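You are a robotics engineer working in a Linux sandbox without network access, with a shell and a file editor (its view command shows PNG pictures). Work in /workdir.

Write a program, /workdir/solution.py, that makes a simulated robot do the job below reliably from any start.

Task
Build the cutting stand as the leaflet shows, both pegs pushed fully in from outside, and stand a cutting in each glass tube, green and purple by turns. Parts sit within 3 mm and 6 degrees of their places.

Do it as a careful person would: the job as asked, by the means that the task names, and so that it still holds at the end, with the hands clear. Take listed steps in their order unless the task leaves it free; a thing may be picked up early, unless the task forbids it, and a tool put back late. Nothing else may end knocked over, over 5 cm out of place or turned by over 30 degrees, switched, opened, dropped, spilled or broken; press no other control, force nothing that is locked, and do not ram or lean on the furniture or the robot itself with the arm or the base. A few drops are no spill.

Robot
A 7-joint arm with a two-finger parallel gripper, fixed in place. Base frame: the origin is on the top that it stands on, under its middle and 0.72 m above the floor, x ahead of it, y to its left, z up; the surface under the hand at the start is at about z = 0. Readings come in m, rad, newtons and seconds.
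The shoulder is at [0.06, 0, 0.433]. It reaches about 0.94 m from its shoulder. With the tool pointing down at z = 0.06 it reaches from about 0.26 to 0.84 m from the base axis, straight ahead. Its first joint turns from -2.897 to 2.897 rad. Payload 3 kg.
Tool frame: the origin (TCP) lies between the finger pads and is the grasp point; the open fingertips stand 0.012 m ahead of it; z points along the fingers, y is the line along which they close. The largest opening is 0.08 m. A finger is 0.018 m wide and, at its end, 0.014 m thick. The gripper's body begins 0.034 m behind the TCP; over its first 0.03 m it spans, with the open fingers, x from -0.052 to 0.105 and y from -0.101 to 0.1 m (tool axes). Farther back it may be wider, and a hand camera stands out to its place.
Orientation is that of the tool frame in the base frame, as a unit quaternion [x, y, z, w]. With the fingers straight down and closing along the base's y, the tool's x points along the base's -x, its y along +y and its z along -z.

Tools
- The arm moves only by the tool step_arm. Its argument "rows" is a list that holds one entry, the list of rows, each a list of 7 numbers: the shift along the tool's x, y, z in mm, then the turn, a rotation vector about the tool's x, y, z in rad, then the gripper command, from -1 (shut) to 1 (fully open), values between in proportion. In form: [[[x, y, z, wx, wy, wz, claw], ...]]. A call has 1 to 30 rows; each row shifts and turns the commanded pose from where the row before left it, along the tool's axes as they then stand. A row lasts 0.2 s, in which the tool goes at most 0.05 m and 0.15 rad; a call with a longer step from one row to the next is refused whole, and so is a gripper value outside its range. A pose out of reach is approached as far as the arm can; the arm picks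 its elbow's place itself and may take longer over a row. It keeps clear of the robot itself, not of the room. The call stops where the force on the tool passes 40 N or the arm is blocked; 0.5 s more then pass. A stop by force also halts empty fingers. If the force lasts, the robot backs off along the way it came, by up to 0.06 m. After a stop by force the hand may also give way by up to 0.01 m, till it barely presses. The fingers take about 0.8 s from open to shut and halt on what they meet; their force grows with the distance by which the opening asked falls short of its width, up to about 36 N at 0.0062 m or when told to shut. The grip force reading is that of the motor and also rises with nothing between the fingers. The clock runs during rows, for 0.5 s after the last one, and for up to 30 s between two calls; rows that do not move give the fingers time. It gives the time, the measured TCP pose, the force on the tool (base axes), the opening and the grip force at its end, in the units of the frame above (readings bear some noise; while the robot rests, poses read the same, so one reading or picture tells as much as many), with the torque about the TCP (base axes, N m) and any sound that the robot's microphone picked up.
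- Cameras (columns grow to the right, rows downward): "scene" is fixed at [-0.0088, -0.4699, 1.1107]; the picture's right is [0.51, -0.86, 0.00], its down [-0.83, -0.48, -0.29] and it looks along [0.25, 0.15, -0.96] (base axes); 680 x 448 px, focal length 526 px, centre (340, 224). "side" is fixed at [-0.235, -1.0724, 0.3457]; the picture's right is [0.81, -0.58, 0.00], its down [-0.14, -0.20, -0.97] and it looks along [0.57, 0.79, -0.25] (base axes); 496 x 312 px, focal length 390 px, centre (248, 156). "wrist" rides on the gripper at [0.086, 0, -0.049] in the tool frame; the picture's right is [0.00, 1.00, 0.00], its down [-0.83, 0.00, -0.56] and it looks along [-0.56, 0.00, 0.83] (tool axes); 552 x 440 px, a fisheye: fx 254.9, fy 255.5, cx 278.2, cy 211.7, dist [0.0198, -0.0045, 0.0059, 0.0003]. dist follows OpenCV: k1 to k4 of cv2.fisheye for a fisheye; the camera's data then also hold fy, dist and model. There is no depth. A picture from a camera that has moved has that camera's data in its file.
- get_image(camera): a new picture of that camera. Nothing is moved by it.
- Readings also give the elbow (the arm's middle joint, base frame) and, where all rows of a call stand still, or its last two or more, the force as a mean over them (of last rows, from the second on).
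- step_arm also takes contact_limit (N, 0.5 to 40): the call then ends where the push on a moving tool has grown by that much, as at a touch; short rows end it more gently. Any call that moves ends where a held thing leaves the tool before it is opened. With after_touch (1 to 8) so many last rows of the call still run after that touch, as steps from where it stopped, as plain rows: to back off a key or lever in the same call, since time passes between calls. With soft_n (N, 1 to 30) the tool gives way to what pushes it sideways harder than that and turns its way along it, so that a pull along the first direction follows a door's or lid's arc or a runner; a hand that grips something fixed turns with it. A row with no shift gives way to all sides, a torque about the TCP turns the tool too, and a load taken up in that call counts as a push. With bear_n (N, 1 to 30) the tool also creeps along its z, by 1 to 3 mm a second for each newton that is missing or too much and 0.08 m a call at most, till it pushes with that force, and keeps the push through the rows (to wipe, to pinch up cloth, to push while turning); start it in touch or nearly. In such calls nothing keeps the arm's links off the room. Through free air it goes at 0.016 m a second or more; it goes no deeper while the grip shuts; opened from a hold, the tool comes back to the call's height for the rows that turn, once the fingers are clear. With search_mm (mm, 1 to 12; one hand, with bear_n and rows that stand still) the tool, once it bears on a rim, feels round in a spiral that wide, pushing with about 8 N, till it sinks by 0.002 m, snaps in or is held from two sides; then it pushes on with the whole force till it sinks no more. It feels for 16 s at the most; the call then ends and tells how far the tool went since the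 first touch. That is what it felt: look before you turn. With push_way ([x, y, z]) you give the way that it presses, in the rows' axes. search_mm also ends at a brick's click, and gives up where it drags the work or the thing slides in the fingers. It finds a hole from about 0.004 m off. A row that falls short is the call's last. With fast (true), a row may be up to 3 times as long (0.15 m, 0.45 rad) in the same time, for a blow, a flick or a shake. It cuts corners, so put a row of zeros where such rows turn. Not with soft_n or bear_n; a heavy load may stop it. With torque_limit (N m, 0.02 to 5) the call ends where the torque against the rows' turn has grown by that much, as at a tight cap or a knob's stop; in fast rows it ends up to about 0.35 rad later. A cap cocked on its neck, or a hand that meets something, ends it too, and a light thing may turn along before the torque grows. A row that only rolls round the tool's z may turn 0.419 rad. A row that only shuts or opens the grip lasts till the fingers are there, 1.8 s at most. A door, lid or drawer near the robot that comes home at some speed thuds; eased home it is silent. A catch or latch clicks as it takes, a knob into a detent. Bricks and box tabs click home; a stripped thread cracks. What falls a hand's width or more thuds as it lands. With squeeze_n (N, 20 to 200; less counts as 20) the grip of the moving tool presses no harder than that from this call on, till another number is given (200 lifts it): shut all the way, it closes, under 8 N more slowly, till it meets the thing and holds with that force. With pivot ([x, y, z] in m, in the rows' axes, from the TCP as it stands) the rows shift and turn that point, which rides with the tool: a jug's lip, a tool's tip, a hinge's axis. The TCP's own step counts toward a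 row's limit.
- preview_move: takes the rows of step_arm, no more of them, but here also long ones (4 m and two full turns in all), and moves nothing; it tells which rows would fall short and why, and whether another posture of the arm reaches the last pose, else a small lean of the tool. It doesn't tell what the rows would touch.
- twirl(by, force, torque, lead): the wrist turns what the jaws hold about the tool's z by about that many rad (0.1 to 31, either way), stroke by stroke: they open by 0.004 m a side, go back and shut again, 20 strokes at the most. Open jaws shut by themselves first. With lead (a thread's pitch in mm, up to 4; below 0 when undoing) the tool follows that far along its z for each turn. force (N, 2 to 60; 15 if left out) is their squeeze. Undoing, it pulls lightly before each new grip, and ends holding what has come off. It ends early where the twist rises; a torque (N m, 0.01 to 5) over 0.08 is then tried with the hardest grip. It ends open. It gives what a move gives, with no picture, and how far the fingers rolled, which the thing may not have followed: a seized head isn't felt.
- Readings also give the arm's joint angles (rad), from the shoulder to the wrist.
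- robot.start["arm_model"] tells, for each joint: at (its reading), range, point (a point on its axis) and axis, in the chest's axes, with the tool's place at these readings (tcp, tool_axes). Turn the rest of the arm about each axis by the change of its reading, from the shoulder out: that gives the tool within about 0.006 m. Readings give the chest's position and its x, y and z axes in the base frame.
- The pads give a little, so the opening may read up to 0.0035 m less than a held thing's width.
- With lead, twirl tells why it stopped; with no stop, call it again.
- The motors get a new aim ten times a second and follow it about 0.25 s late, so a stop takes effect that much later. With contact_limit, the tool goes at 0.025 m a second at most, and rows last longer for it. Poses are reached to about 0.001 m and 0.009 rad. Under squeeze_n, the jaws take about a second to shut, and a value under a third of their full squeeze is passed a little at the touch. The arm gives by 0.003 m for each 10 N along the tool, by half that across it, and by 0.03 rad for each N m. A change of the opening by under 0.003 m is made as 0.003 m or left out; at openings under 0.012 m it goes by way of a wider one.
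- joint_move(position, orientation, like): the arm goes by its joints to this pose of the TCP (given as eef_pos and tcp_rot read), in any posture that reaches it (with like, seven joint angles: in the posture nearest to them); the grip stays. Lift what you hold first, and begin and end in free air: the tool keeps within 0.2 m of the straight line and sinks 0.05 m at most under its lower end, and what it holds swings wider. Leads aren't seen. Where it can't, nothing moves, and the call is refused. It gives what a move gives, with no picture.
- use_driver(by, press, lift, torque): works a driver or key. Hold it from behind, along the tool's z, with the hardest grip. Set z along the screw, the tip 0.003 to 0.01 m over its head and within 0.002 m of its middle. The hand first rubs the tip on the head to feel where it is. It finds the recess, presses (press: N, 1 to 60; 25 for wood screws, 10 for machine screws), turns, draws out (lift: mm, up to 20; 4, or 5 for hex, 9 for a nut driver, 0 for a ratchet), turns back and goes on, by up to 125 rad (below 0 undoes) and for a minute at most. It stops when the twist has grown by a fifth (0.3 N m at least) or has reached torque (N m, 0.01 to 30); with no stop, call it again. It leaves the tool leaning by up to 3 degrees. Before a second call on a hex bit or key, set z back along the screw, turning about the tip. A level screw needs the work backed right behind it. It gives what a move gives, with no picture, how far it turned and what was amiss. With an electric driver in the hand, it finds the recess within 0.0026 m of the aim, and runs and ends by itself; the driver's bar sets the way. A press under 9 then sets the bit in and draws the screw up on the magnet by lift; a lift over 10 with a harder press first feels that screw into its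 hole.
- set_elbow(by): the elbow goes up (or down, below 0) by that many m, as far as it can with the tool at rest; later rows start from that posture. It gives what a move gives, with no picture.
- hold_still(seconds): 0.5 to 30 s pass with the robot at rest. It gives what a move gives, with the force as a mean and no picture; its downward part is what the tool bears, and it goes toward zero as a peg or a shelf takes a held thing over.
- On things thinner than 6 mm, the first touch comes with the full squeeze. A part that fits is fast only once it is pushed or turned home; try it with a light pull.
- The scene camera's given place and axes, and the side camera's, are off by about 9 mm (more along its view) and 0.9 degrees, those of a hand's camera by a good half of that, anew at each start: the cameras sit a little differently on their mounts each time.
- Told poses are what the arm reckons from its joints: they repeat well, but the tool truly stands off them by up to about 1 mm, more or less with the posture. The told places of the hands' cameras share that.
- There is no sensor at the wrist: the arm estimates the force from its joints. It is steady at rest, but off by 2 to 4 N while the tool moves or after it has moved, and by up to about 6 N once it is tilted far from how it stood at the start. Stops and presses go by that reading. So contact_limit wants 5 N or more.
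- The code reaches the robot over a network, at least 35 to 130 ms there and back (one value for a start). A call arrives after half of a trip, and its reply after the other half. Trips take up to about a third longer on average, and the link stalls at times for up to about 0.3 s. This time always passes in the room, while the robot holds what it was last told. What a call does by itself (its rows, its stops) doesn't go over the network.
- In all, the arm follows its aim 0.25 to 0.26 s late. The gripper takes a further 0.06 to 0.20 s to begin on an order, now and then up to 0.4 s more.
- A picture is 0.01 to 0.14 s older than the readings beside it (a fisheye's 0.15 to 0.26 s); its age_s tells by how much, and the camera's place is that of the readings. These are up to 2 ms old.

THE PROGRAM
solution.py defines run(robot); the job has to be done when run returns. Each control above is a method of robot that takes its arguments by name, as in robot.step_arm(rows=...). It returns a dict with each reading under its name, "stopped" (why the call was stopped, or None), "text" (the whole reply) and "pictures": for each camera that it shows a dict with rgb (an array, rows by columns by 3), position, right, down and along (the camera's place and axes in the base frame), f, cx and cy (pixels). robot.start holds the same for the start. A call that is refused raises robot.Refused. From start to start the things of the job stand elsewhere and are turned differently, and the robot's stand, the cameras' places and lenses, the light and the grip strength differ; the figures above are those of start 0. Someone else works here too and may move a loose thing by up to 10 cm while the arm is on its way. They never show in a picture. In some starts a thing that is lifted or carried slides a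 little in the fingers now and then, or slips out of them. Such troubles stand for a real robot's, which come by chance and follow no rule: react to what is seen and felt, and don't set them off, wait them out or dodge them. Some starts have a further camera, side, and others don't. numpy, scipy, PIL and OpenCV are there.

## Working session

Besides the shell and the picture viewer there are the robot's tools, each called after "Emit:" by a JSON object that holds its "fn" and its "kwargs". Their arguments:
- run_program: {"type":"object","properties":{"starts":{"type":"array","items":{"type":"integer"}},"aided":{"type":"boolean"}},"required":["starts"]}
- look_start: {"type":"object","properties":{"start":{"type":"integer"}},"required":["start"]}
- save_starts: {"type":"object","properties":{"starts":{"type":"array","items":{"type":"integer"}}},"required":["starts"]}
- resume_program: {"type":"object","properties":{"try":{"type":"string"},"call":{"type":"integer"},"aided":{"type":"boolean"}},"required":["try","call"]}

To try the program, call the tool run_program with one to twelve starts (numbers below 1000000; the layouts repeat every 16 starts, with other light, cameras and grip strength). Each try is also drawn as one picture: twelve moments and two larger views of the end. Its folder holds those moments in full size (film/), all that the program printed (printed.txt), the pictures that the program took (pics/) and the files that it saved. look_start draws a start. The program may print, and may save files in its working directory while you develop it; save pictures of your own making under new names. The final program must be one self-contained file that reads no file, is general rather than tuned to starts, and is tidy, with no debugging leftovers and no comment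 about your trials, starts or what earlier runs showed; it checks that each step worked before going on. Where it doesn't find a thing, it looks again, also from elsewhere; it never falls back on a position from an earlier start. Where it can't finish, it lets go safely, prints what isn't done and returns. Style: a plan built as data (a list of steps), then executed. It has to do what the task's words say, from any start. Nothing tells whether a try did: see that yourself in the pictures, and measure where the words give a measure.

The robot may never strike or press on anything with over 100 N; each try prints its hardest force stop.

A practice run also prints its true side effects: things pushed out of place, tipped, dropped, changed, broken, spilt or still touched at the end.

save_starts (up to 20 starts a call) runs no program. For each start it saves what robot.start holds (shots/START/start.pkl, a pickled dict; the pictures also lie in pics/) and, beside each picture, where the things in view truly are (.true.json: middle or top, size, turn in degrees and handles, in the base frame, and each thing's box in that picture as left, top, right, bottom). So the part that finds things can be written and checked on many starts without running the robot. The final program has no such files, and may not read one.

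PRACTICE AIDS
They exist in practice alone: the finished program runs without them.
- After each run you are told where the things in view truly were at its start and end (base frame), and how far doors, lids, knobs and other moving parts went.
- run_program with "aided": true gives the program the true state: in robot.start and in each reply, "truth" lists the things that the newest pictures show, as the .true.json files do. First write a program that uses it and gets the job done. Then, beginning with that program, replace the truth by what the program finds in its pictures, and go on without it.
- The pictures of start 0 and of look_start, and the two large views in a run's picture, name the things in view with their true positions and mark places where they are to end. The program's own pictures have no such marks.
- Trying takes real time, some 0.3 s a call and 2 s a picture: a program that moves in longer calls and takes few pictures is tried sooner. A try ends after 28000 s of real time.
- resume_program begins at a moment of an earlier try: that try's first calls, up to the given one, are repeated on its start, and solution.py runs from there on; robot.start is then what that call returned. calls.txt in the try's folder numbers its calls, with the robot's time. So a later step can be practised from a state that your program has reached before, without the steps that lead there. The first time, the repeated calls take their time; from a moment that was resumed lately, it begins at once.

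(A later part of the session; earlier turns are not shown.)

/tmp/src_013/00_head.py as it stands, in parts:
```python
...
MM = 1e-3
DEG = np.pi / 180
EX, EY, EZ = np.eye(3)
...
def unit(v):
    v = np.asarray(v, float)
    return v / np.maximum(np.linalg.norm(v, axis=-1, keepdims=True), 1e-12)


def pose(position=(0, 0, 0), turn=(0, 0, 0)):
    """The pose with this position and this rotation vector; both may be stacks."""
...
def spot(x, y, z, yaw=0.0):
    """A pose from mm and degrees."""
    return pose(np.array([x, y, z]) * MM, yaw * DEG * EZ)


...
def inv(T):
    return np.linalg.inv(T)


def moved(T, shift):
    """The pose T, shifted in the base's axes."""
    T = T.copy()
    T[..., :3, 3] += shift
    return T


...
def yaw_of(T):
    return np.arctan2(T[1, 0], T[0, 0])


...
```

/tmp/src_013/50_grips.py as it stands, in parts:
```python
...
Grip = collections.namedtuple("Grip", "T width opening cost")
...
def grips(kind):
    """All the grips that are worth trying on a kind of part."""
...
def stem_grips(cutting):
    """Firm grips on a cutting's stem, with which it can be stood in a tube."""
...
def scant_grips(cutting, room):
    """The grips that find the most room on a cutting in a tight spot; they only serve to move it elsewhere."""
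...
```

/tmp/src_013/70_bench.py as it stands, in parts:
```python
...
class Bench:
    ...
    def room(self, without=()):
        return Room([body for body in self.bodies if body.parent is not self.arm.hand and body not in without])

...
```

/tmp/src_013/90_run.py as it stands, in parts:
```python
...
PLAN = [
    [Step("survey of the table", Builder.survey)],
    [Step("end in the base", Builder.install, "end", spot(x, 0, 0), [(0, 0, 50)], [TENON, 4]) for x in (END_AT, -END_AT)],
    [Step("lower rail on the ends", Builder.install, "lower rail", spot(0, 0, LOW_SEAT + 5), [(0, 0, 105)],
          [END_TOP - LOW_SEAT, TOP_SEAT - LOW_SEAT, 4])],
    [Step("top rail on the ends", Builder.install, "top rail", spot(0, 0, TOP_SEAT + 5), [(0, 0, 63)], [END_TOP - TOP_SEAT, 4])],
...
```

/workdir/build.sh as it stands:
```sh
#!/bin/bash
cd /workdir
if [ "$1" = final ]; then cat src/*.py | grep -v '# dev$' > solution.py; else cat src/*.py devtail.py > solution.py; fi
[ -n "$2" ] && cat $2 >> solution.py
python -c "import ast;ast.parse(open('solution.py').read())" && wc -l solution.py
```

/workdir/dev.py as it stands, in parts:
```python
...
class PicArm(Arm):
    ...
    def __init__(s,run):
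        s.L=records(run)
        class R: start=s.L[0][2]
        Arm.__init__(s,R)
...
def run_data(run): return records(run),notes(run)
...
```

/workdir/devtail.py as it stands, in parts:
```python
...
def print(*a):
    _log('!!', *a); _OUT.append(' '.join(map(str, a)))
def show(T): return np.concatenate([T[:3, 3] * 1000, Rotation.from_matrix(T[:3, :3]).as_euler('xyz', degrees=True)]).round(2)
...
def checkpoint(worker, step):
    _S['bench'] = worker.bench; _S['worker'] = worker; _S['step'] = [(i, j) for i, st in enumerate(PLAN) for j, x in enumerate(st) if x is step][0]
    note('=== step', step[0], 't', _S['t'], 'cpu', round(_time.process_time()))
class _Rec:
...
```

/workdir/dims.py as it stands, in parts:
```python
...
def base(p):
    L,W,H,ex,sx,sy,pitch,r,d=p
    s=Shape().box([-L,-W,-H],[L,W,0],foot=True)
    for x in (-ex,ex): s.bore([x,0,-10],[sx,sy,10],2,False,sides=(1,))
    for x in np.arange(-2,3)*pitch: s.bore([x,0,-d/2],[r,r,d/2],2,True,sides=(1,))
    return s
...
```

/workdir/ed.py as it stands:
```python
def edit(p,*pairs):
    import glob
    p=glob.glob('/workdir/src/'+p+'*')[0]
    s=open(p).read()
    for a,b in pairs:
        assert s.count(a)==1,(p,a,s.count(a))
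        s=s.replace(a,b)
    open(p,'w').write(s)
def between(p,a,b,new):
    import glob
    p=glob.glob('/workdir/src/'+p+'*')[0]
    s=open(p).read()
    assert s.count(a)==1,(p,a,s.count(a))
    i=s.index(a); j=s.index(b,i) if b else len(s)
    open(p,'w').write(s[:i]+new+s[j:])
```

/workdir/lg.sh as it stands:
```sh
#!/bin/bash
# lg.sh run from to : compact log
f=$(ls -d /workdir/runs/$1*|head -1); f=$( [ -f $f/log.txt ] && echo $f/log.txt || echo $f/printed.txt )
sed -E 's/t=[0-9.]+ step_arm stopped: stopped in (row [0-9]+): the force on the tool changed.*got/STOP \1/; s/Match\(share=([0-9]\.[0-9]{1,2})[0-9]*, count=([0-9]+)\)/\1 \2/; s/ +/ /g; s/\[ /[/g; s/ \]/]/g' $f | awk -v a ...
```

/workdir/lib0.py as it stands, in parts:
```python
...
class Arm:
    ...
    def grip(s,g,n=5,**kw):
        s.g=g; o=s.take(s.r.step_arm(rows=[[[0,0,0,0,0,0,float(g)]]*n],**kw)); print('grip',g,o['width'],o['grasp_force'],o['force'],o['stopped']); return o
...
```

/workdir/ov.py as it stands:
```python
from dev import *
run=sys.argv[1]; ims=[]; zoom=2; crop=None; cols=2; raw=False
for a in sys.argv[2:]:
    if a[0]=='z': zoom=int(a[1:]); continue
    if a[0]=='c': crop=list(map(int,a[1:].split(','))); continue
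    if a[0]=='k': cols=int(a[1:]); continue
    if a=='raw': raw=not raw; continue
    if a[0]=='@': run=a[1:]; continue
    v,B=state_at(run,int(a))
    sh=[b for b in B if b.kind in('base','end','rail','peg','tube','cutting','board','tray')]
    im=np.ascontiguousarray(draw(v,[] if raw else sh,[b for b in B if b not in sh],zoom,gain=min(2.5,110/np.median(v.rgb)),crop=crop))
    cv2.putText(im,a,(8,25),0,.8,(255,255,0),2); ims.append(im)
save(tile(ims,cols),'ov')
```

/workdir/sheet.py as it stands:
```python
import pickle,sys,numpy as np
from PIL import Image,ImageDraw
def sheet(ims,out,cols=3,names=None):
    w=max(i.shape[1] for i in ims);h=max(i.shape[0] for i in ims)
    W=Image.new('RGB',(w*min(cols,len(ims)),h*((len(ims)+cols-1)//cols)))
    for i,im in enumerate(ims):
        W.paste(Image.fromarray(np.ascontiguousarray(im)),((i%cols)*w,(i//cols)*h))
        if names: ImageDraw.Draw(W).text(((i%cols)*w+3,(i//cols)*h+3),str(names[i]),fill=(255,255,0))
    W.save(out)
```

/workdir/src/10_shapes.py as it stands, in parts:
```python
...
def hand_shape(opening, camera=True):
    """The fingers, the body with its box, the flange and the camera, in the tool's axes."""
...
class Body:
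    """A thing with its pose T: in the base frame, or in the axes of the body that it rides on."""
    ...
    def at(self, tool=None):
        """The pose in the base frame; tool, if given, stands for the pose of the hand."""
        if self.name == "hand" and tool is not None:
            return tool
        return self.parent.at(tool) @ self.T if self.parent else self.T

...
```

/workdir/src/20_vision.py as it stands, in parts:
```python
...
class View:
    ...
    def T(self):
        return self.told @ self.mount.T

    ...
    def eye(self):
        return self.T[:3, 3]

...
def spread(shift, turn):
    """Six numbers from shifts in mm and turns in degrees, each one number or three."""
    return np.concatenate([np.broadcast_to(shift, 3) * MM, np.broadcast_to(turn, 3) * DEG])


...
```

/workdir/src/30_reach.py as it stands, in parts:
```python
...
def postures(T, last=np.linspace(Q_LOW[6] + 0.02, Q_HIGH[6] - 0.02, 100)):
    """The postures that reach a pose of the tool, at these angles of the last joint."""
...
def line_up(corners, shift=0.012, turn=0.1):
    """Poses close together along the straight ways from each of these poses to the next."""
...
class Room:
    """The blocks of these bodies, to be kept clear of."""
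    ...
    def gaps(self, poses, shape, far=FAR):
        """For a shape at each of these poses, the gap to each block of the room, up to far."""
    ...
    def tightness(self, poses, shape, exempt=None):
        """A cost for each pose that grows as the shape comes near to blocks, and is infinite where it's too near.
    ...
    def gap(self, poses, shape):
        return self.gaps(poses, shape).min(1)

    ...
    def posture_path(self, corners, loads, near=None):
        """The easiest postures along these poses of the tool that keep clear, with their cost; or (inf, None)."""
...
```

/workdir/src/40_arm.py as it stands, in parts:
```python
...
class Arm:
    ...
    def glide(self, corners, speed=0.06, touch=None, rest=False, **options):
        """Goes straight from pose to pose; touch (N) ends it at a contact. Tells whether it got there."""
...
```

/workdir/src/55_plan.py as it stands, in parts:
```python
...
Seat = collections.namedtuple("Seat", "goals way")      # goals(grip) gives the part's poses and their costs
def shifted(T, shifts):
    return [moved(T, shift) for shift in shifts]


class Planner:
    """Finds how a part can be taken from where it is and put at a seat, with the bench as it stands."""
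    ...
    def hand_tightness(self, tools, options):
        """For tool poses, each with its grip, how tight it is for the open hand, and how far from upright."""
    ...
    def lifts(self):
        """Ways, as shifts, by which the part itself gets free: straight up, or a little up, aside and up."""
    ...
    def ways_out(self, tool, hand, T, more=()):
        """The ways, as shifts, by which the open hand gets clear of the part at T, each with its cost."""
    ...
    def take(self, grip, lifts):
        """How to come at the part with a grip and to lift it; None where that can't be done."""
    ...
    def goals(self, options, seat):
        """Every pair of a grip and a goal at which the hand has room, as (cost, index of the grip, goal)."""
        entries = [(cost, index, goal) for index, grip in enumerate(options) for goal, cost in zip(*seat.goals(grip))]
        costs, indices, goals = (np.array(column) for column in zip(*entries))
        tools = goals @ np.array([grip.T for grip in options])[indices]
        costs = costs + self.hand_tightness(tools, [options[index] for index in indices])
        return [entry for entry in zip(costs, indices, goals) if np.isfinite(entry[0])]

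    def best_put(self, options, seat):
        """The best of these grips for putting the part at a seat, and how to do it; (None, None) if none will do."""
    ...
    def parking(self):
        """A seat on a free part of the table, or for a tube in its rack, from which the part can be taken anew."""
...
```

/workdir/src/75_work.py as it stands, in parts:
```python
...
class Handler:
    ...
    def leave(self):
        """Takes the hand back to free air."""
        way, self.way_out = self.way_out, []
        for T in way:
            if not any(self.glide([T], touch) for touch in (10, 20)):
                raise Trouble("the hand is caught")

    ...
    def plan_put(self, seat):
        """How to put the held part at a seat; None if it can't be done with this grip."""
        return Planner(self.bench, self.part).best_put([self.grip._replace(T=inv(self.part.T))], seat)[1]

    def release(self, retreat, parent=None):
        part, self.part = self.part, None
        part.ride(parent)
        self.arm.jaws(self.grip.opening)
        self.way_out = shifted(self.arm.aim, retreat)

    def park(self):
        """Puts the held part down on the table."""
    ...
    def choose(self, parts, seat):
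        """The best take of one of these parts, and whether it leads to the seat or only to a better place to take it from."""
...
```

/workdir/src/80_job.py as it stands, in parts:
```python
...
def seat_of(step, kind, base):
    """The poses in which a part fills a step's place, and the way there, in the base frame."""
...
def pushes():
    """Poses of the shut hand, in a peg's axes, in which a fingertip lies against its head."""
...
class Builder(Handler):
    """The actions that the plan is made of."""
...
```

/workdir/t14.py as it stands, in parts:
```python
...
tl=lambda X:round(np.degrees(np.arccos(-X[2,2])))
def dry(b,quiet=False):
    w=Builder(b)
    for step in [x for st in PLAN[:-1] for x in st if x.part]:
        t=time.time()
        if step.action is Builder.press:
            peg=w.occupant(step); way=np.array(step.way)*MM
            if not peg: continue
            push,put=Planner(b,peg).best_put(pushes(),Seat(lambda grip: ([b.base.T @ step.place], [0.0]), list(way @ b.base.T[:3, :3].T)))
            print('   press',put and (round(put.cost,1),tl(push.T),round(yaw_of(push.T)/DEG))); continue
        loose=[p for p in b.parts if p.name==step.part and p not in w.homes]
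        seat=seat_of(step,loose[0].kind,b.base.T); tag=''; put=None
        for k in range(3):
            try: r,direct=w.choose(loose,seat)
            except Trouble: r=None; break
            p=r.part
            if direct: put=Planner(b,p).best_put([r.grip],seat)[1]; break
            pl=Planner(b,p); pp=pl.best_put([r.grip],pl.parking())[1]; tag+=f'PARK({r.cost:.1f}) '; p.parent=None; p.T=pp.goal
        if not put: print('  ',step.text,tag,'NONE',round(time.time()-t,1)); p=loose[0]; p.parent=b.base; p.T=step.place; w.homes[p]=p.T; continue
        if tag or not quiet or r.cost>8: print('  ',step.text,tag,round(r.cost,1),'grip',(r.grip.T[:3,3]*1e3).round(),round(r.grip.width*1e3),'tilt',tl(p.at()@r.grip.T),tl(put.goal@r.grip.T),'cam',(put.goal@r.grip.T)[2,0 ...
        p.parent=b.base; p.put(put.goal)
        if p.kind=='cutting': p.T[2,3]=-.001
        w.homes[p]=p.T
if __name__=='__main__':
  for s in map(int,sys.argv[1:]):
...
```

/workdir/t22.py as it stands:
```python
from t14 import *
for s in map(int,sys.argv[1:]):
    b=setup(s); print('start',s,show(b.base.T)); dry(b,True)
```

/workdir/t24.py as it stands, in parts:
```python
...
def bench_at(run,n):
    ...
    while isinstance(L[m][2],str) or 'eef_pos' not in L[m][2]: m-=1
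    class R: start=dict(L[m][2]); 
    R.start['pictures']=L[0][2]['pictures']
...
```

```bash
cd /workdir && cat > t25.py <<'E'
from t24 import *
w=bench_at('013_start7',290); b=w.bench; part=w.part
pl=Planner(b,part); seat=pl.parking(); g=w.grip._replace(T=inv(part.T))
E=sorted(pl.goals([g],seat),key=lambda e:e[0]); print(len(E), g.opening,g.width)
for c,_,goal in E[:6]:
    tool=goal@g.T; shape=part.shape; way=seat.way
    loads = [(hand_shape(g.width), np.eye(4)), (shape, inv(g.T))]
    poses = line_up(shifted(tool, way + [0 * EZ]), 0.008)
    resting = pl.outside.gaps(goal[None], shape)[0].clip(0) - 2 * MM
    print(round(c,1),show(goal),pl.room.tightness(poses, loads[0][0]).max(), pl.outside.tightness(poses @ loads[1][1], shape, resting).max(), len(list(pl.ways_out(tool, hand_shape(g.opening), goal))), Room([Body('o',shape,goal)]).gap(tool[None],hand_shape(g.opening)))
w=bench_at('013_start5',210); b=w.bench
peg=[p for p in b.parts if p.name=='peg' and p not in w.homes][0]; 
for dz in (0,-.003):
    peg.T[2,3]+=dz
    pl=Planner(b,peg); lifts=pl.lifts()
    O=grips('peg'); tools=peg.at()@np.array([g.T for g in O]); c=pl.hand_tightness(tools,O); print(np.isfinite(c).sum())
    for i in np.nonzero(np.isfinite(c))[0][:10]:
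        g=O[i]; tool=tools[i]; hand=hand_shape(g.opening)
        print(show(g.T),round(c[i],1),pl.take(g,lifts) is not None, pl.room.tightness(line_up(shifted(tool,[0*EZ]+lifts[0][1]),.008),hand_shape(g.width)).max(),len(list(pl.ways_out(tool,hand,peg.at()))), len(postures(tool)), pl.room.posture_path([tool],[(hand,np.eye(4))])[0])
print(show(peg.at()))
E
python t25.py
```

```text
94 0.068 0.056
6.4 [285.49 282.02  19.     0.     0.    60.  ] 0.47110948878924885 0.0 0 [-0.004]
6.4 [285.49 282.02  19.     0.     0.    30.  ] 0.47110948878924336 0.0 0 [-0.004]
6.4 [285.49 282.02  19.     0.     0.     0.  ] 0.4711094887892732 0.0 0 [-0.004]
6.4 [285.49 282.02  19.     0.     0.    90.  ] 0.47110948878928693 0.0 0 [-0.004]
6.4 [285.49 282.02  19.     0.     0.   -30.  ] 0.471109488789347 0.0 0 [-0.004]
6.4 [285.49 282.02  19.     0.     0.   120.  ] 0.4711094887893525 0.0 0 [-0.004]
2
[  4.     0.     8.85 180.    15.    90.  ] 1.2 False inf 3 84 0.01334315496529832
[  4.     0.     8.85 180.   -15.   -90.  ] 1.2 False inf 3 82 0.013334132982456932
2
[  4.     0.     8.85 180.    15.    90.  ] 1.8 False inf 3 83 0.01300597362149197
[  4.     0.     8.85 180.   -15.   -90.  ] 1.8 False inf 3 84 0.012980793853109568
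[ 189.82 -328.64   14.42    0.44   -0.6   155.4 ]
```

```bash
cd /workdir && python - <<'E'
from ed import edit,between
edit('55',("""            cost = self.room.tightness(poses, hand)[2:].max()
            if np.isfinite(cost) and own.gap(poses, hand).min() > -self.brush and""","""            cost, gaps = self.room.tightness(poses, hand)[2:].max(), own.gap(poses, hand)
            if np.isfinite(cost) and gaps.min() > min(gaps[0], 0) - self.brush and"""))
edit('50',("""def stem_tools(""",'''def skewed_grips(kind):
    """Grips that are set a little askew and open less widely, for a part in a tight spot."""
    usual, draw = grips(kind), np.random.default_rng(0)
    offsets = draw.uniform(-1, 1, (8000, 6)) * spread([2, 3, 1.5], [15, 7, 15]) - spread([0, 0, 1.5], 0)
    spares = draw.choice([0.006, 0.01], len(offsets))
    return [Grip(grip.T @ change, grip.width, grip.width + spare, grip.cost + 3 * np.linalg.norm(change - np.eye(4)))
            for grip, change, spare in zip(itertools.cycle(usual), pose(offsets[:, :3], offsets[:, 3:]), spares)]


def stem_tools('''))
edit('75',("""                if part.kind != "cutting":
                    options = grips(part.kind)
                else:
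                    options = scant_grips(part, planner.room) if purpose == "rescue" else stem_grips(part)
""","""                if part.kind == "cutting":
                    options = scant_grips(part, planner.room) if purpose == "rescue" else stem_grips(part)
                else:
                    options = skewed_grips(part.kind) if purpose == "rescue" else grips(part.kind)
"""))
E
cat > t25.py <<'E'
from t24 import *
w=bench_at('013_start7',290); b=w.bench; part=w.part
t=time.time(); p=w.plan_put(Planner(b,part).parking()); print(show(p.goal),p.cost,time.time()-t)
w=bench_at('013_start5',210); b=w.bench
peg=[p for p in b.parts if p.name=='peg' and p not in w.homes][0]; peg.T[2,3]-=.003
for st in PLAN[4]:
    t=time.time(); r,d=w.choose([peg],seat_of(st,'peg',b.base.T)); print(show(r.grip.T),r.grip[1:],r.cost,d,time.time()-t)
E
python t25.py
```

```text
[285.49 282.02  19.     0.     0.    60.  ] 6.907285858568992 0.06713438034057617
[ -17.31    1.42   10.77 -179.76   12.54   -5.45] (0.014, np.float64(0.02), np.float64(0.7467024260613434)) 4.745906935498249 False 0.9140417575836182
[ -17.31    1.42   10.77 -179.76   12.54   -5.45] (0.014, np.float64(0.02), np.float64(0.7467024260613434)) 4.745906935498249 False 0.8383965492248535
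```

```bash
cd /workdir && python - <<'E'
from ed import edit,between
edit('00',("import collections\n","import collections\nimport contextlib\n"))
edit('75',('''    def tidy_up(self):''','''    def let_go(self):
        """Puts down what is still in the hand, if need be straight below, and takes the hand clear."""
        with contextlib.suppress(*self.arm.mishaps):
            self.leave()
            if self.part:
                self.park()
        if self.part:
            above = self.arm.aim
            self.arm.glide([moved(above, -above[2, 3] * EZ)], touch=7)
            self.release([])
            self.arm.glide([above], touch=12)

    def tidy_up(self):'''))
edit('40',("""        self.robot = robot
""","""        self.robot = robot
        self.mishaps = (Trouble, robot.Refused, ValueError, LookupError)       # what may end a step early
"""))
edit('90',("""        except (Trouble, builder.arm.robot.Refused) as trouble:
""","""        except builder.arm.mishaps as trouble:
            isinstance(trouble, Trouble) or print(_tb.format_exc())  # dev
"""),
("""        if failed:
""","""        if failed:
            builder.let_go()
"""))
E
./build.sh && python t22.py 4 9
```

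```text
2303 solution.pyTraceback (most recent call last):
  File "/workdir/t22.py", line 3, in <module>
    b=setup(s); print('start',s,show(b.base.T)); dry(b,True)
  File "/workdir/t14.py", line 3, in setup
    b,views=surveyed(s)
            ~~~~~~~~^^^
  File "/workdir/dev.py", line 97, in surveyed
    b=PicBench(PicArm(RUNS[s])); a=b.arm
               ~~~~~~^^^^^^^^^
  File "/workdir/dev.py", line 85, in __init__
    Arm.__init__(s,R)
    ~~~~~~~~~~~~^^^^^
  File "solution_dev", line 1102, in __init__
AttributeError: type object 'R' has no attribute 'Refused'
```

```bash
cd /workdir && sed -i 's/        class R: start=s.L\[0\]\[2\]/        class R: start=s.L[0][2]; Refused=Trouble/' dev.py && sed -i 's/class R: start=dict(L\[m\]\[2\]); /class R: start=dict(L[m][2]); Refused=Trouble/' t24.py && python - <<'E'
s=open('t14.py').read()
i=s.index("        if step.action is Builder.press:"); j=s.index("        loose=[p for p")
s=s[:i]+s[j:]
s=s.replace("""        w.homes[p]=p.T
if __name__""","""        w.homes[p]=p.T
        if p.kind=='peg':
            axis=unit(step.way[-1]); start=[.018*axis+h*EZ for h in (.035,0)]
            push,put=Planner(b,p).best_put(pushes(),Seat(lambda grip: ([b.base.T @ step.place], [0.0]), list(start @ b.base.T[:3, :3].T)))
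            if not quiet or not put or put.cost>5: print('   press',put and (round(put.cost,1),tl(push.T),round(yaw_of(push.T)/DEG)))
if __name__""")
open('t14.py','w').write(s)
E
python t22.py 4 9 12 14
```

```text
start 4 [333.39 338.79  22.44   0.01   0.1   99.72]
start 9 [339.17 367.41  22.66  -0.07   0.01 106.1 ]
   green cutting in tube 5 PARK(6.3)  3.0 grip [  3.  -3. 111.] 5 tilt 10 75 cam -1.0 lift 2 put 2.8 [ 19.41 -53.85] 2.4 s
start 12 [327.18 377.45  22.35  -0.13   0.09  76.12]
   purple cutting in tube 4  8.1 grip [ 7. -6. 84.] 5 tilt 8 105 cam 1.0 lift 2 put 5.1 [ 65.42 -51.07] 0.1 s
   green cutting in tube 5 PARK(4.3)  3.4 grip [ -5.   2. 112.] 5 tilt 25 60 cam -0.9 lift 2 put 2.5 [20.19 19.03] 1.8 s
start 14 [336.87 389.51  22.52   0.    -0.    65.59]
   purple cutting in tube 2 PARK(4.1)  2.9 grip [  4.  -2. 111.] 5 tilt 10 75 cam 1.0 lift 2 put 2.9 [ 44.41 160.02] 6.8 s
   green cutting in tube 5 PARK(3.9)  2.6 grip [ -4.   1. 111.] 5 tilt 10 75 cam 1.0 lift 2 put 2.6 [ 19.41 -25.97] 2.1 s
```

Emit:
{"fn": "run_program", "kwargs": {"starts": [4,9,12,14]}}

```text
start 4: the program ran to its end; ended at 392 s after 256 calls; force stops 0; side effects: none; picture: runs/015_start4/film.png
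truly, at the start (base frame, m): cutting stand base middle [0.334, 0.34, 0.011], turned 100.0 degrees; stand end middle [0.185, 0.098, 0.067], turned 92.0 degrees; cross peg middle [0.382, 0.103, 0.015], turned -59.0 degrees; stand end middle [0.265, 0.101, 0.067], turned 92.0 degrees; cross peg middle [0.337, 0.102, 0.015], turned -59.0 degrees; lower rail middle [0.272, 0.011, 0.02], turned -178.0 degrees; top rail middle [0.275, -0.076, 0.02], turned -178.0 degrees; glass tube middle [0.335, 0.59, 0.066], turned 90.0 degrees; mint cutting middle [0.226, 0.624, 0.071], turned -142.0 degrees; glass tube middle [0.335, 0.64, 0.066], turned 90.0 degrees; inch plant cutting middle [0.136, 0.747, 0.012], turned -63.0 degrees; glass tube middle [0.335, 0.69, 0.066], turned 90.0 degrees; mint cutting middle [0.221, 0.642, 0.086], turned 93.0 degrees; glass tube middle [0.335, 0.74, 0.066], turned 90.0 degrees; inch plant cutting middle [0.218, 0.789, 0.086], turned 90.0 degrees; glass tube middle [0.335, 0.79, 0.066], turned 90.0 degrees
truly, at the end (base frame, m): cutting stand base middle [0.336, 0.324, 0.011], turned 100.0 degrees; stand end middle [0.357, 0.207, 0.063], turned 100.0 degrees; cross peg middle [0.314, 0.442, 0.106], turned -93.0 degrees; stand end middle [0.315, 0.439, 0.063], turned 100.0 degrees; cross peg middle [0.337, 0.102, 0.015], turned -87.0 degrees; lower rail middle [0.336, 0.323, 0.051], turned -80.0 degrees; top rail middle [0.336, 0.323, 0.093], turned -80.0 degrees; glass tube middle [0.335, 0.59, 0.066], turned 90.0 degrees; mint cutting middle [0.226, 0.624, 0.071], turned -142.0 degrees; glass tube middle [0.335, 0.64, 0.066], turned 90.0 degrees; inch plant cutting middle [0.136, 0.747, 0.012], turned -63.0 degrees; glass tube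 middle [0.335, 0.69, 0.066], turned 90.0 degrees; mint cutting middle [0.221, 0.642, 0.086], turned 93.0 degrees; glass tube middle [0.335, 0.74, 0.066], turned 90.0 degrees; inch plant cutting middle [0.218, 0.789, 0.086], turned 90.0 degrees; glass tube middle [0.335, 0.79, 0.066], turned 90.0 degrees
6 messages; last: peg fully in its end: no free way for the arm | Not done: peg fully in its end; tube 1 in the stand; tube 2 in the stand; tube 3 in the st real 536

start 9: the program ran to its end; ended at 1285 s after 797 calls; force stops 0; side effects: cs cutting0 broken; cs cutting1 broken; cs cutting4 broken; picture: runs/015_start9/film.png
truly, at the start (base frame, m): cutting stand base middle [0.339, 0.368, 0.011], turned 106.0 degrees; stand end middle [0.2, 0.138, 0.067], turned 94.0 degrees; cross peg middle [0.396, 0.149, 0.015], turned -57.0 degrees; stand end middle [0.279, 0.143, 0.067], turned 94.0 degrees; cross peg middle [0.351, 0.147, 0.015], turned -57.0 degrees; lower rail middle [0.29, 0.054, 0.02], turned -176.0 degrees; top rail middle [0.296, -0.033, 0.02], turned -176.0 degrees; glass tube middle [0.335, 0.59, 0.066], turned 90.0 degrees; mint cutting middle [0.22, 0.553, 0.011], turned 76.0 degrees; glass tube middle [0.335, 0.64, 0.066], turned 90.0 degrees; inch plant cutting middle [0.221, 0.738, 0.086], turned 91.0 degrees; glass tube middle [0.335, 0.69, 0.066], turned 90.0 degrees; mint cutting middle [0.132, 0.661, 0.013], turned 131.0 degrees; glass tube middle [0.335, 0.74, 0.066], turned 90.0 degrees; inch plant cutting middle [0.267, 0.789, 0.039], turned -163.0 degrees; glass tube middle [0.335, 0.79, 0.066], turned 90.0 degrees
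truly, at the end (base frame, m): cutting stand base middle [0.342, 0.361, 0.011], turned 106.0 degrees; stand end middle [0.374, 0.248, 0.063], turned 106.0 degrees; cross peg middle [0.308, 0.476, 0.106], turned 144.0 degrees; stand end middle [0.309, 0.474, 0.063], turned -74.0 degrees; cross peg middle [0.375, 0.245, 0.106], turned 67.0 degrees; lower rail middle [0.342, 0.361, 0.051], turned -74.0 degrees; top rail middle [0.341, 0.361, 0.093], turned -74.0 degrees; glass tube middle [0.33, 0.399, 0.075], turned -88.0 degrees; mint cutting middle [0.363, 0.28, 0.102], turned 111.0 degrees; glass tube middle [0.353, 0.322, 0.075], turned 1.0 degrees; inch plant cutting middle [0.325, 0.399, 0.117], turned 137.0 degrees; glass tube middle [0.318, 0.437, 0.075], turned 71.0 degrees; mint cutting middle [0.116, 0.366, 0.009], turned -10.0 degrees; glass tube middle [0.342, 0.361, 0.075], turned -74.0 degrees; inch plant cutting middle [0.351, 0.326, 0.102], turned 92.0 degrees; glass tube middle [0.365, 0.284, 0.075], turned 137.0 degrees
8 messages; last: green cutting in tube 3: no free way for the arm | Not done: green cutting in tube 3 real 1674

start 12: the program ran to its end; ended at 1617 s after 1277 calls; force stops 0; side effects: none; picture: runs/015_start12/film.png
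truly, at the start (base frame, m): cutting stand base middle [0.328, 0.378, 0.011], turned 76.0 degrees; stand end middle [0.218, 0.131, 0.067], turned 85.0 degrees; cross peg middle [0.414, 0.115, 0.015], turned -65.0 degrees; stand end middle [0.297, 0.125, 0.067], turned 85.0 degrees; cross peg middle [0.369, 0.118, 0.015], turned -65.0 degrees; lower rail middle [0.295, 0.035, 0.02], turned 175.0 degrees; top rail middle [0.288, -0.052, 0.02], turned 175.0 degrees; glass tube middle [0.335, 0.59, 0.066], turned 90.0 degrees; mint cutting middle [0.129, 0.463, 0.009], turned 138.0 degrees; glass tube middle [0.335, 0.64, 0.066], turned 90.0 degrees; inch plant cutting middle [0.143, 0.684, 0.027], turned 169.0 degrees; glass tube middle [0.335, 0.69, 0.066], turned 90.0 degrees; mint cutting middle [0.132, 0.669, 0.013], turned 129.0 degrees; glass tube middle [0.335, 0.74, 0.066], turned 90.0 degrees; inch plant cutting middle [0.178, 0.84, 0.013], turned -50.0 degrees; glass tube middle [0.335, 0.79, 0.066], turned 90.0 degrees
truly, at the end (base frame, m): cutting stand base middle [0.376, 0.493, 0.011], turned 71.0 degrees; stand end middle [0.338, 0.381, 0.063], turned 71.0 degrees; cross peg middle [0.415, 0.607, 0.106], turned 73.0 degrees; stand end middle [0.414, 0.605, 0.063], turned 71.0 degrees; cross peg middle [0.337, 0.379, 0.106], turned -121.0 degrees; lower rail middle [0.376, 0.493, 0.051], turned -109.0 degrees; top rail middle [0.376, 0.493, 0.093], turned -109.0 degrees; glass tube middle [0.316, 0.638, 0.02], turned 163.0 degrees; mint cutting middle [0.129, 0.463, 0.009], turned 138.0 degrees; glass tube middle [0.389, 0.53, 0.075], turned -22.0 degrees; inch plant cutting middle [0.146, 0.704, 0.027], turned 174.0 degrees; glass tube middle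 [0.375, 0.494, 0.075], turned 90.0 degrees; mint cutting middle [0.137, 0.69, 0.013], turned 134.0 degrees; glass tube middle [0.351, 0.417, 0.075], turned -102.0 degrees; inch plant cutting middle [0.172, 0.852, 0.013], turned -57.0 degrees; glass tube middle [0.314, 0.863, 0.066], turned 105.0 degrees
15 messages; last: tube 4 in the stand: no way to take the tube | Not done: tube 1 in the stand; tube 4 in the stand; green cutting in tube 1; purple cuttin real 3211

start 14: the program ran to its end; ended at 2609 s after 1852 calls; force stops 4, the hardest at 169 N; side effects: cs cutting0 broken; cs cutting2 broken; picture: runs/015_start14/film.png
truly, at the start (base frame, m): cutting stand base middle [0.337, 0.39, 0.011], turned 65.0 degrees; stand end middle [0.227, 0.131, 0.067], turned 85.0 degrees; cross peg middle [0.423, 0.112, 0.015], turned -66.0 degrees; stand end middle [0.306, 0.124, 0.067], turned 85.0 degrees; cross peg middle [0.378, 0.116, 0.015], turned -66.0 degrees; lower rail middle [0.303, 0.034, 0.02], turned 175.0 degrees; top rail middle [0.295, -0.053, 0.02], turned 175.0 degrees; glass tube middle [0.335, 0.59, 0.066], turned 90.0 degrees; mint cutting middle [0.213, 0.55, 0.013], turned 81.0 degrees; glass tube middle [0.335, 0.64, 0.066], turned 90.0 degrees; inch plant cutting middle [0.218, 0.739, 0.086], turned 90.0 degrees; glass tube middle [0.335, 0.69, 0.066], turned 90.0 degrees; mint cutting middle [0.218, 0.64, 0.086], turned 90.0 degrees; glass tube middle [0.335, 0.74, 0.066], turned 90.0 degrees; inch plant cutting middle [0.05, 0.758, 0.008], turned -125.0 degrees; glass tube middle [0.335, 0.79, 0.066], turned 90.0 degrees
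truly, at the end (base frame, m): cutting stand base middle [0.33, 0.364, 0.011], turned 66.0 degrees; stand end middle [0.283, 0.256, 0.063], turned 66.0 degrees; cross peg middle [0.379, 0.474, 0.106], turned 67.0 degrees; stand end middle [0.378, 0.472, 0.063], turned 66.0 degrees; cross peg middle [0.282, 0.253, 0.106], turned -110.0 degrees; lower rail middle [0.33, 0.364, 0.051], turned -114.0 degrees; top rail middle [0.331, 0.364, 0.093], turned -114.0 degrees; glass tube middle [0.331, 0.364, 0.075], turned -40.0 degrees; mint cutting middle [0.359, 0.435, 0.102], turned -158.0 degrees; glass tube middle [0.362, 0.437, 0.075], turned -26.0 degrees; inch plant cutting middle [0.318, 0.324, 0.102], turned -137.0 degrees; glass tube middle [0.347, 0.4, 0.075], turned -134.0 degrees; mint cutting middle [0.499, 0.295, 0.008], turned -94.0 degrees; glass tube middle [0.299, 0.291, 0.075], turned 30.0 degrees; inch plant cutting middle [-0.099, 0.782, 0.002], turned 42.0 degrees; glass tube middle [0.314, 0.328, 0.075], turned -79.0 degrees
23 messages; last: green cutting in tube 5: no free way for the arm | Not done: purple cutting in tube 2; green cutting in tube 3; purple cutting in tube 4; gre real 3997
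```

```bash
cd /workdir; for s in 4 9 12 14; do echo "#### $s"; ./lg.sh 015_start$s | grep -E "===|!!" | sed 's/=== step//; s/cpu.*//' | cut -c1-110 | tr '\n' ';' ; echo; done
```

```text
#### 4
[0]  survey of the table t 0 ;[26]  end in the base t 48.1 ;[58]  end in the base t 102.5 ;[96]  lower rail on the ends t 154.9 ;[137]  top rail on the ends t 213.2 ;[173]  peg fully in its end t 265.8 ;[242]  peg fully in its end t 361.2 ;!! peg fully in its end: no free way for the arm;[248]  peg fully in its end t 376.6 ;!! peg fully in its end: no free way for the arm;[253]  peg fully in its end t 388.4 ;!! peg fully in its end: no free way for the arm;[254]  peg fully in its end t 389.4 ;!! peg fully in its end: no free way for the arm;[255]  peg fully in its end t 390.5 ;!! peg fully in its end: no free way for the arm;!! Not done: peg fully in its end; tube 1 in the stand; tube 2 in the stand; tube 3 in the stand; tube 4 in th;
#### 9
[0]  survey of the table t 0 ;[27]  end in the base t 49.8 ;[59]  end in the base t 104.9 ;[80]  lower rail on the ends t 139.3 ;[130]  top rail on the ends t 203.3 ;[158]  peg fully in its end t 244.4 ;[226]  peg fully in its end t 337.6 ;[264]  tube 1 in the stand t 404.4 ;[298]  tube 2 in the stand t 454.7 ;[323]  tube 3 in the stand t 498.5 ;[348]  tube 4 in the stand t 540.4 ;[374]  tube 5 in the stand t 581.8 ;[400]  green cutting in tube 1 t 625.5 ;[440]  purple cutting in tube 2 t 685.2 ;!! purple cutting in tube 2: the purple cutting doesn't show on the stand;[496]  green cutting in tube 3 t 758.5 ;!! green cutting in tube 3: the base isn't where it was;[526]  purple cutting in tube 4 t 811.1 ;!! purple cutting in tube 4: the green cutting slipped out of the fingers;[579]  green cutting in tube 5 t 907.7 ;[669]  purple cutting in tube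 2 t 1055.7 ;[706]  green cutting in tube 3 t 1113.8 ;!! green cutting in tube 3: no free way for the arm;[721]  purple cutting in tube 4 t 1142.4 ;[758]  green cutting in tube 3 t 1203.0 ;!! green cutting in tube 3: no free way for the arm;[772]  green cutting in tube 3 t 1231.9 ;!! green cutting in tube 3: no free way for the arm;[785]  green cutting in tube 3 t 1258.3 ;!! green cutting in tube 3: no free way for the arm;!! Not done: green cutting in tube 3;
#### 12
[0]  survey of the table t 0 ;[27]  end in the base t 49.9 ;[62]  end in the base t 108.3 ;[100]  lower rail on the ends t 158.6 ;[160]  top rail on the ends t 234.9 ;[187]  peg fully in its end t 276.1 ;[268]  peg fully in its end t 373.8 ;!! peg fully in its end: the peg doesn't go in;[442]  peg fully in its end t 574.1 ;[536]  tube 1 in the stand t 730.0 ;!! tube 1 in the stand: the tube isn't where it was;[539]  tube 2 in the stand t 734.8 ;!! tube 2 in the stand: the tube doesn't go in;[795]  tube 3 in the stand t 1017.2 ;!! tube 3 in the stand: the tube doesn't go in;[1031]  tube 4 in the stand t 1263.6 ;!! tube 4 in the stand: the tube isn't where it was;[1048]  tube 5 in the stand t 1300.8 ;!! tube 5 in the stand: the tube isn't where it was;[1057]  tube 1 in the stand t 1315.5 ;!! tube 1 in the stand: the tube isn't where it was;[1072]  tube 2 in the stand t 1342.9 ;[1124]  tube 3 in the stand t 1417.8 ;[1230]  tube 4 in the stand t 1544.5 ;!! tube 4 in the stand: the tube isn't where it was;[1233]  tube 5 in the stand t 1549.0 ;[1277]  tube 1 in the stand t 1617.0 ;!! tube 1 in the stand: no way to take the tube;[1277]  tube 4 in the stand t 1617.0 ;!! tube 4 in the stand: no way to take the tube;[1277]  tube 1 in the stand t 1617.0 ;!! tube 1 in the stand: no way to take the tube;[1277]  tube 4 in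 the stand t 1617.0 ;!! tube 4 in the stand: no way to take the tube;[1277]  tube 1 in the stand t 1617.0 ;!! tube 1 in the stand: no way to take the tube;[1277]  tube 4 in the stand t 1617.0 ;!! tube 4 in the stand: no way to take the tube;!! Not done: tube 1 in the stand; tube 4 in the stand; green cutting in tube 1; purple cutting in tube 2; gree;
#### 14
[0]  survey of the table t 0 ;[26]  end in the base t 50.1 ;[52]  end in the base t 94.8 ;[82]  lower rail on the ends t 132.8 ;[134]  top rail on the ends t 198.8 ;[164]  peg fully in its end t 241.5 ;[217]  peg fully in its end t 320.9 ;[256]  tube 1 in the stand t 386.6 ;[283]  tube 2 in the stand t 431.6 ;[314]  tube 3 in the stand t 483.4 ;[344]  tube 4 in the stand t 530.7 ;!! tube 4 in the stand: the tube doesn't go in;[767]  tube 5 in the stand t 979.4 ;[823]  tube 4 in the stand t 1048.5 ;[849]  green cutting in tube 1 t 1094.7 ;!! green cutting in tube 1: the green cutting doesn't show on the stand;[907]  purple cutting in tube 2 t 1175.0 ;!! purple cutting in tube 2: the arm was stopped on its way: the force on the tool passed its limit at 43 N (t;[939]  green cutting in tube 3 t 1234.4 ;!! green cutting in tube 3: the green cutting doesn't show on the stand;[992]  purple cutting in tube 4 t 1302.0 ;!! purple cutting in tube 4: the purple cutting doesn't show on the stand;[1058]  green cutting in tube 5 t 1394.9 ;!! green cutting in tube 5: the arm was stopped on its way: the force on the tool passed its limit at 53 N (th;[1156]  green cutting in tube 1 t 1556.1 ;[1243]  purple cutting in tube 2 t 1682.7 ;!! purple cutting in tube 2: the arm was stopped on its way: the force on the tool passed its limit at 169 N (;[1248]  green cutting in tube 3 t 1693.8 ;!! green cutting in tube 3: the green cutting couldn't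 be reached;[1261]  purple cutting in tube 4 t 1717.0 ;!! purple cutting in tube 4: the purple cutting isn't where it was;[1281]  green cutting in tube 5 t 1748.8 ;!! green cutting in tube 5: the green cutting couldn't be reached;[1316]  purple cutting in tube 2 t 1806.7 ;!! purple cutting in tube 2: the purple cutting doesn't show on the stand;[1382]  green cutting in tube 3 t 1911.7 ;!! green cutting in tube 3: the green cutting has moved;[1430]  purple cutting in tube 4 t 2001.9 ;!! purple cutting in tube 4: the purple cutting isn't in its tube;[1473]  green cutting in tube 5 t 2065.4 ;!! green cutting in tube 5: the green cutting isn't where it was;[1617]  purple cutting in tube 2 t 2309.1 ;!! purple cutting in tube 2: no way to take the purple cutting;[1689]  green cutting in tube 3 t 2433.6 ;!! green cutting in tube 3: the green cutting couldn't be reached;[1736]  purple cutting in tube 4 t 2512.7 ;!! purple cutting in tube 4: no way to take the purple cutting;[1749]  green cutting in tube 5 t 2531.7 ;!! green cutting in tube 5: no free way for the arm;[1803]  purple cutting in tube 2 t 2571.7 ;!! purple cutting in tube 2: no free way for the arm;[1812]  green cutting in tube 3 t 2573.0 ;!! green cutting in tube 3: no free way for the arm;[1821]  purple cutting in tube 4 t 2574.3 ;!! purple cutting in tube 4: no free way for the arm;[1830]  green cutting in tube 5 t 2575.7 ;!! green cutting in tube 5: no free way for the arm;!! Not done: purple cutting in tube 2; green cutting in tube 3; purple cutting in tube 4; green cutting in tub;
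```

```bash
cd /workdir && ./lg.sh 015_start9 400 580 | grep -vE "land|stand " | cut -c1-130; grep -i -B1 -A3 "broke\|crack\|snap" runs/015_start9/printed.txt runs/015_start9/log.txt | head -20
```

```text
[400] sight tube 0.84 14 [-0.22 0.02 -0.16 -0.09 -0.26 0.]
[400] === step green cutting in tube 1 t 625.5 cpu 78
[400] take green cutting True 2.2 [-3.39 -3.87 112.04 180. -60. 48.73]
[406] recognise green cutting Match(share=np.float64(1.0), count=66) [-4.29 3.5 -1.1 1.39 1.77 4.45]
[406] take green cutting True 2.2 [-3.72 -3.55 112.04 180. -60. 43.6]
[411] recognise green cutting Match(share=np.float64(1.0), count=33) [9.29 5.95 -0.8 2.78 -3.55 -1.35]
[413] width 0.0032 squeeze 23.0 off [-0.35 0.2 -0.45 0.31 0.09 -0.08]
[419] held 0.93 55 [0.51 -2.09 -1.67 -13.77 1.01 8.3]
[420] gate 91.79361730666193 tip 0 [0. 0. 0.]
[423] held 0.93 54 [0.72 -2.39 -1.9 -14.23 0.83 8.32]
[423] before [0.02 0.29 0.09]
[426] held 0.94 54 [-1.11 -2.58 -1.94 -14.2 -4.86 8.84]
[426] inside [-7.95 -8.81 -21.17]
[429] held 0.89 27 [-0.84 -3.2 -4.79 -16.05 -12.97 10.02]
[429] home [-11.86 -16.01 1.74]
[432] held 0.95 42 [-0.33 -2.92 -4.64 -13.02 -9.25 8.39]
[432] home [2.43 6.54 0.88]
[437] sight green cutting Match(share=np.float64(0.9347826086956522), count=46) [1.85 9.54 13.57 2.5 -4.9 -8.44]
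[440] sight green cutting Match(share=np.float64(0.7619047619047619), count=84) [2.12 11.89 3.75 -0.04 -5.08 14.25]
[440] === step purple cutting in tube 2 t 685.2 cpu 87
[440] take purple cutting True 2.9 [-3.1 -4.1 112.04 180. -60. 52.87]
[446] recognise purple cutting Match(share=np.float64(0.9850746268656716), count=67) [5.03 -2.64 1.21 -1.41 -3.26 -1.02]
[446] take purple cutting True 2.9 [-3.53 -3.74 112.04 180. -60. 46.59]
[450] recognise purple cutting Match(share=np.float64(0.9696969696969697), count=33) [4.28 12.61 -1.26 6.41 -1.5 2.63]
[452] width 0.0036 squeeze 22.1 off [0.12 -1.06 0.17 0.37 0.31 0.55]
[459] held 0.95 57 [-0.04 -1.13 -0.75 -3.78 -0.93 1.4]
[460] gate 91.78587242267736 tip 0 [0. 0. 0.]
[463] held 0.95 41 [-1.53 -1.31 -3.38 -3.53 -7.44 -0.]
[463] before [-8.2 -13.15 0.]
[466] held 0.81 54 [-1.18 -1.26 -4.05 -3.85 -9.47 -0.99]
[466] before [-0.65 -5.04 0.95]
[469] held 0.81 53 [-1.39 -1.12 -4.59 -4.25 -10.14 -1.38]
[469] before [0.44 -3.19 -0.53]
[472] held 0.83 53 [-1.56 -0.96 -4.65 -4.18 -10.85 -1.99]
[472] inside [-0.08 -4.39 -20.5]
 [473] STOP row 3 touch F=[-0.5, -2.7, -0.3]
[476] held 0.85 54 [-2.15 -0.73 -4.79 -3.78 -10.76 -2.23]
[476] home [-0.98 -3.51 52.1]
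 [477] STOP row 1 touch F=[-1.0, 0.8, -2.1]
[480] held 0.83 54 [-2.34 -0.62 -4.73 -3.41 -11.02 -2.9]
[480] home [0.19 -4.08 51.83]
 [481] STOP row 1 touch F=[-0.3, -0.9, -1.7]
[484] held 0.83 54 [-2.69 -0.42 -4.85 -2.69 -11.14 -3.57]
[484] home [0.14 -4.46 51.33]
[489] sight purple cutting Match(share=np.float64(0.0), count=45) [0.08 -4.45 70.53 -1.77 -0.41 2.04]
[493] sight purple cutting Match(share=np.float64(0.0), count=86) [0.09 -4.44 70.53 -1.77 -0.42 2.04]
[496] sight purple cutting Match(share=np.float64(0.0), count=131) [0.32 -4.52 71.18 -1.68 -0.6 2.94]
!! purple cutting in tube 2: the purple cutting doesn't show on the stand
[496] === step green cutting in tube 3 t 758.5 cpu 98
[508] search purple cutting True [366.17 468.22 2.29 -80.79 52.9 -93.08]
[508] take green cutting True 4.1 [9.03 -3.11 112.35 180. -75. 160.98]
[514] recognise green cutting Match(share=np.float64(0.9888888888888889), count=90) [0.5 0.16 2.94 -0.26 -0.28 0.06]
[514] take green cutting True 4.1 [9.02 -3.13 112.35 180. -75. 160.89]
[517] recognise green cutting Match(share=np.float64(1.0), count=46) [-0.74 -0.28 -1.77 -0.09 0.56 0.48]
[519] width 0.0024 squeeze 22.8 off [-0.02 -0.46 0.26 -0.01 0.06 0.26]
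[526] held 0.98 90 [-1.97 1.15 -1.47 10.67 0.53 -3.37]
!! green cutting in tube 3: the base isn't where it was
[526] === step purple cutting in tube 4 t 811.1 cpu 104
[532] search base False [340.4 361.59 22.89 0.08 0.07 106.08]
[538] search base False [340.4 361.59 22.89 0.08 0.07 106.08]
[544] search base False [340.4 361.59 22.89 0.08 0.07 106.08]
[550] search base False [340.4 361.59 22.89 0.08 0.07 106.08]
[556] search base False [340.4 361.59 22.89 0.08 0.07 106.08]
 [561] STOP the held thing left the tool; the commanded pose is now the measured one F=[-1.1, -1.4, -2.0]
[567] search base False [340.4 361.59 22.89 0.08 0.07 106.08]
[573] search base False [340.4 361.59 22.89 0.08 0.07 106.08]
[579] search base True [341.05 360.92 22. 0. 0. 106.07]
!! purple cutting in tube 4: the green cutting slipped out of the fingers
[579] === step green cutting in tube 5 t 907.7 cpu 124
```

```bash
cd /workdir && grep -c sound runs/015_start*/log.txt; grep sound runs/015_start9/log.txt runs/015_start14/log.txt | cut -c1-200 | head; python ov.py 015_start9 z1 k3 411 418 425 450 458 475; python - <<'E'
from dev import *
L,N=run_data('015_start9')
print(L[413][2]['text'])
E
```

```text
runs/015_start12/log.txt:0
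runs/015_start14/log.txt:0
runs/015_start4/log.txt:0
runs/015_start9/log.txt:0
time_s: 648.0
eef_pos: [0.2209, 0.6871, 0.1189]
tcp_rot: [0.286, 0.82, 0.169, -0.467]
force: [0.2, -0.5, -1.2]
mean force: [0.22, -0.46, -1.23]
ft_torque: [0.24, -0.24, 0.09]
width: 0.0032
grasp_force: 23.0
joint angles: [0.806, 1.035, 0.459, 1.573, 1.079, 0.735, 0.806]
elbow: [0.2479, 0.249, 0.5309]
joints allow a turn about the tool's z of: [1.222, -5.411]
chest position: [0.0, -0.0, 0.4329]
chest axes: [[1.0, 0.0, 0.0], [0.0, 1.0, 0.0], [0.0, 0.0, 1.0]]
```

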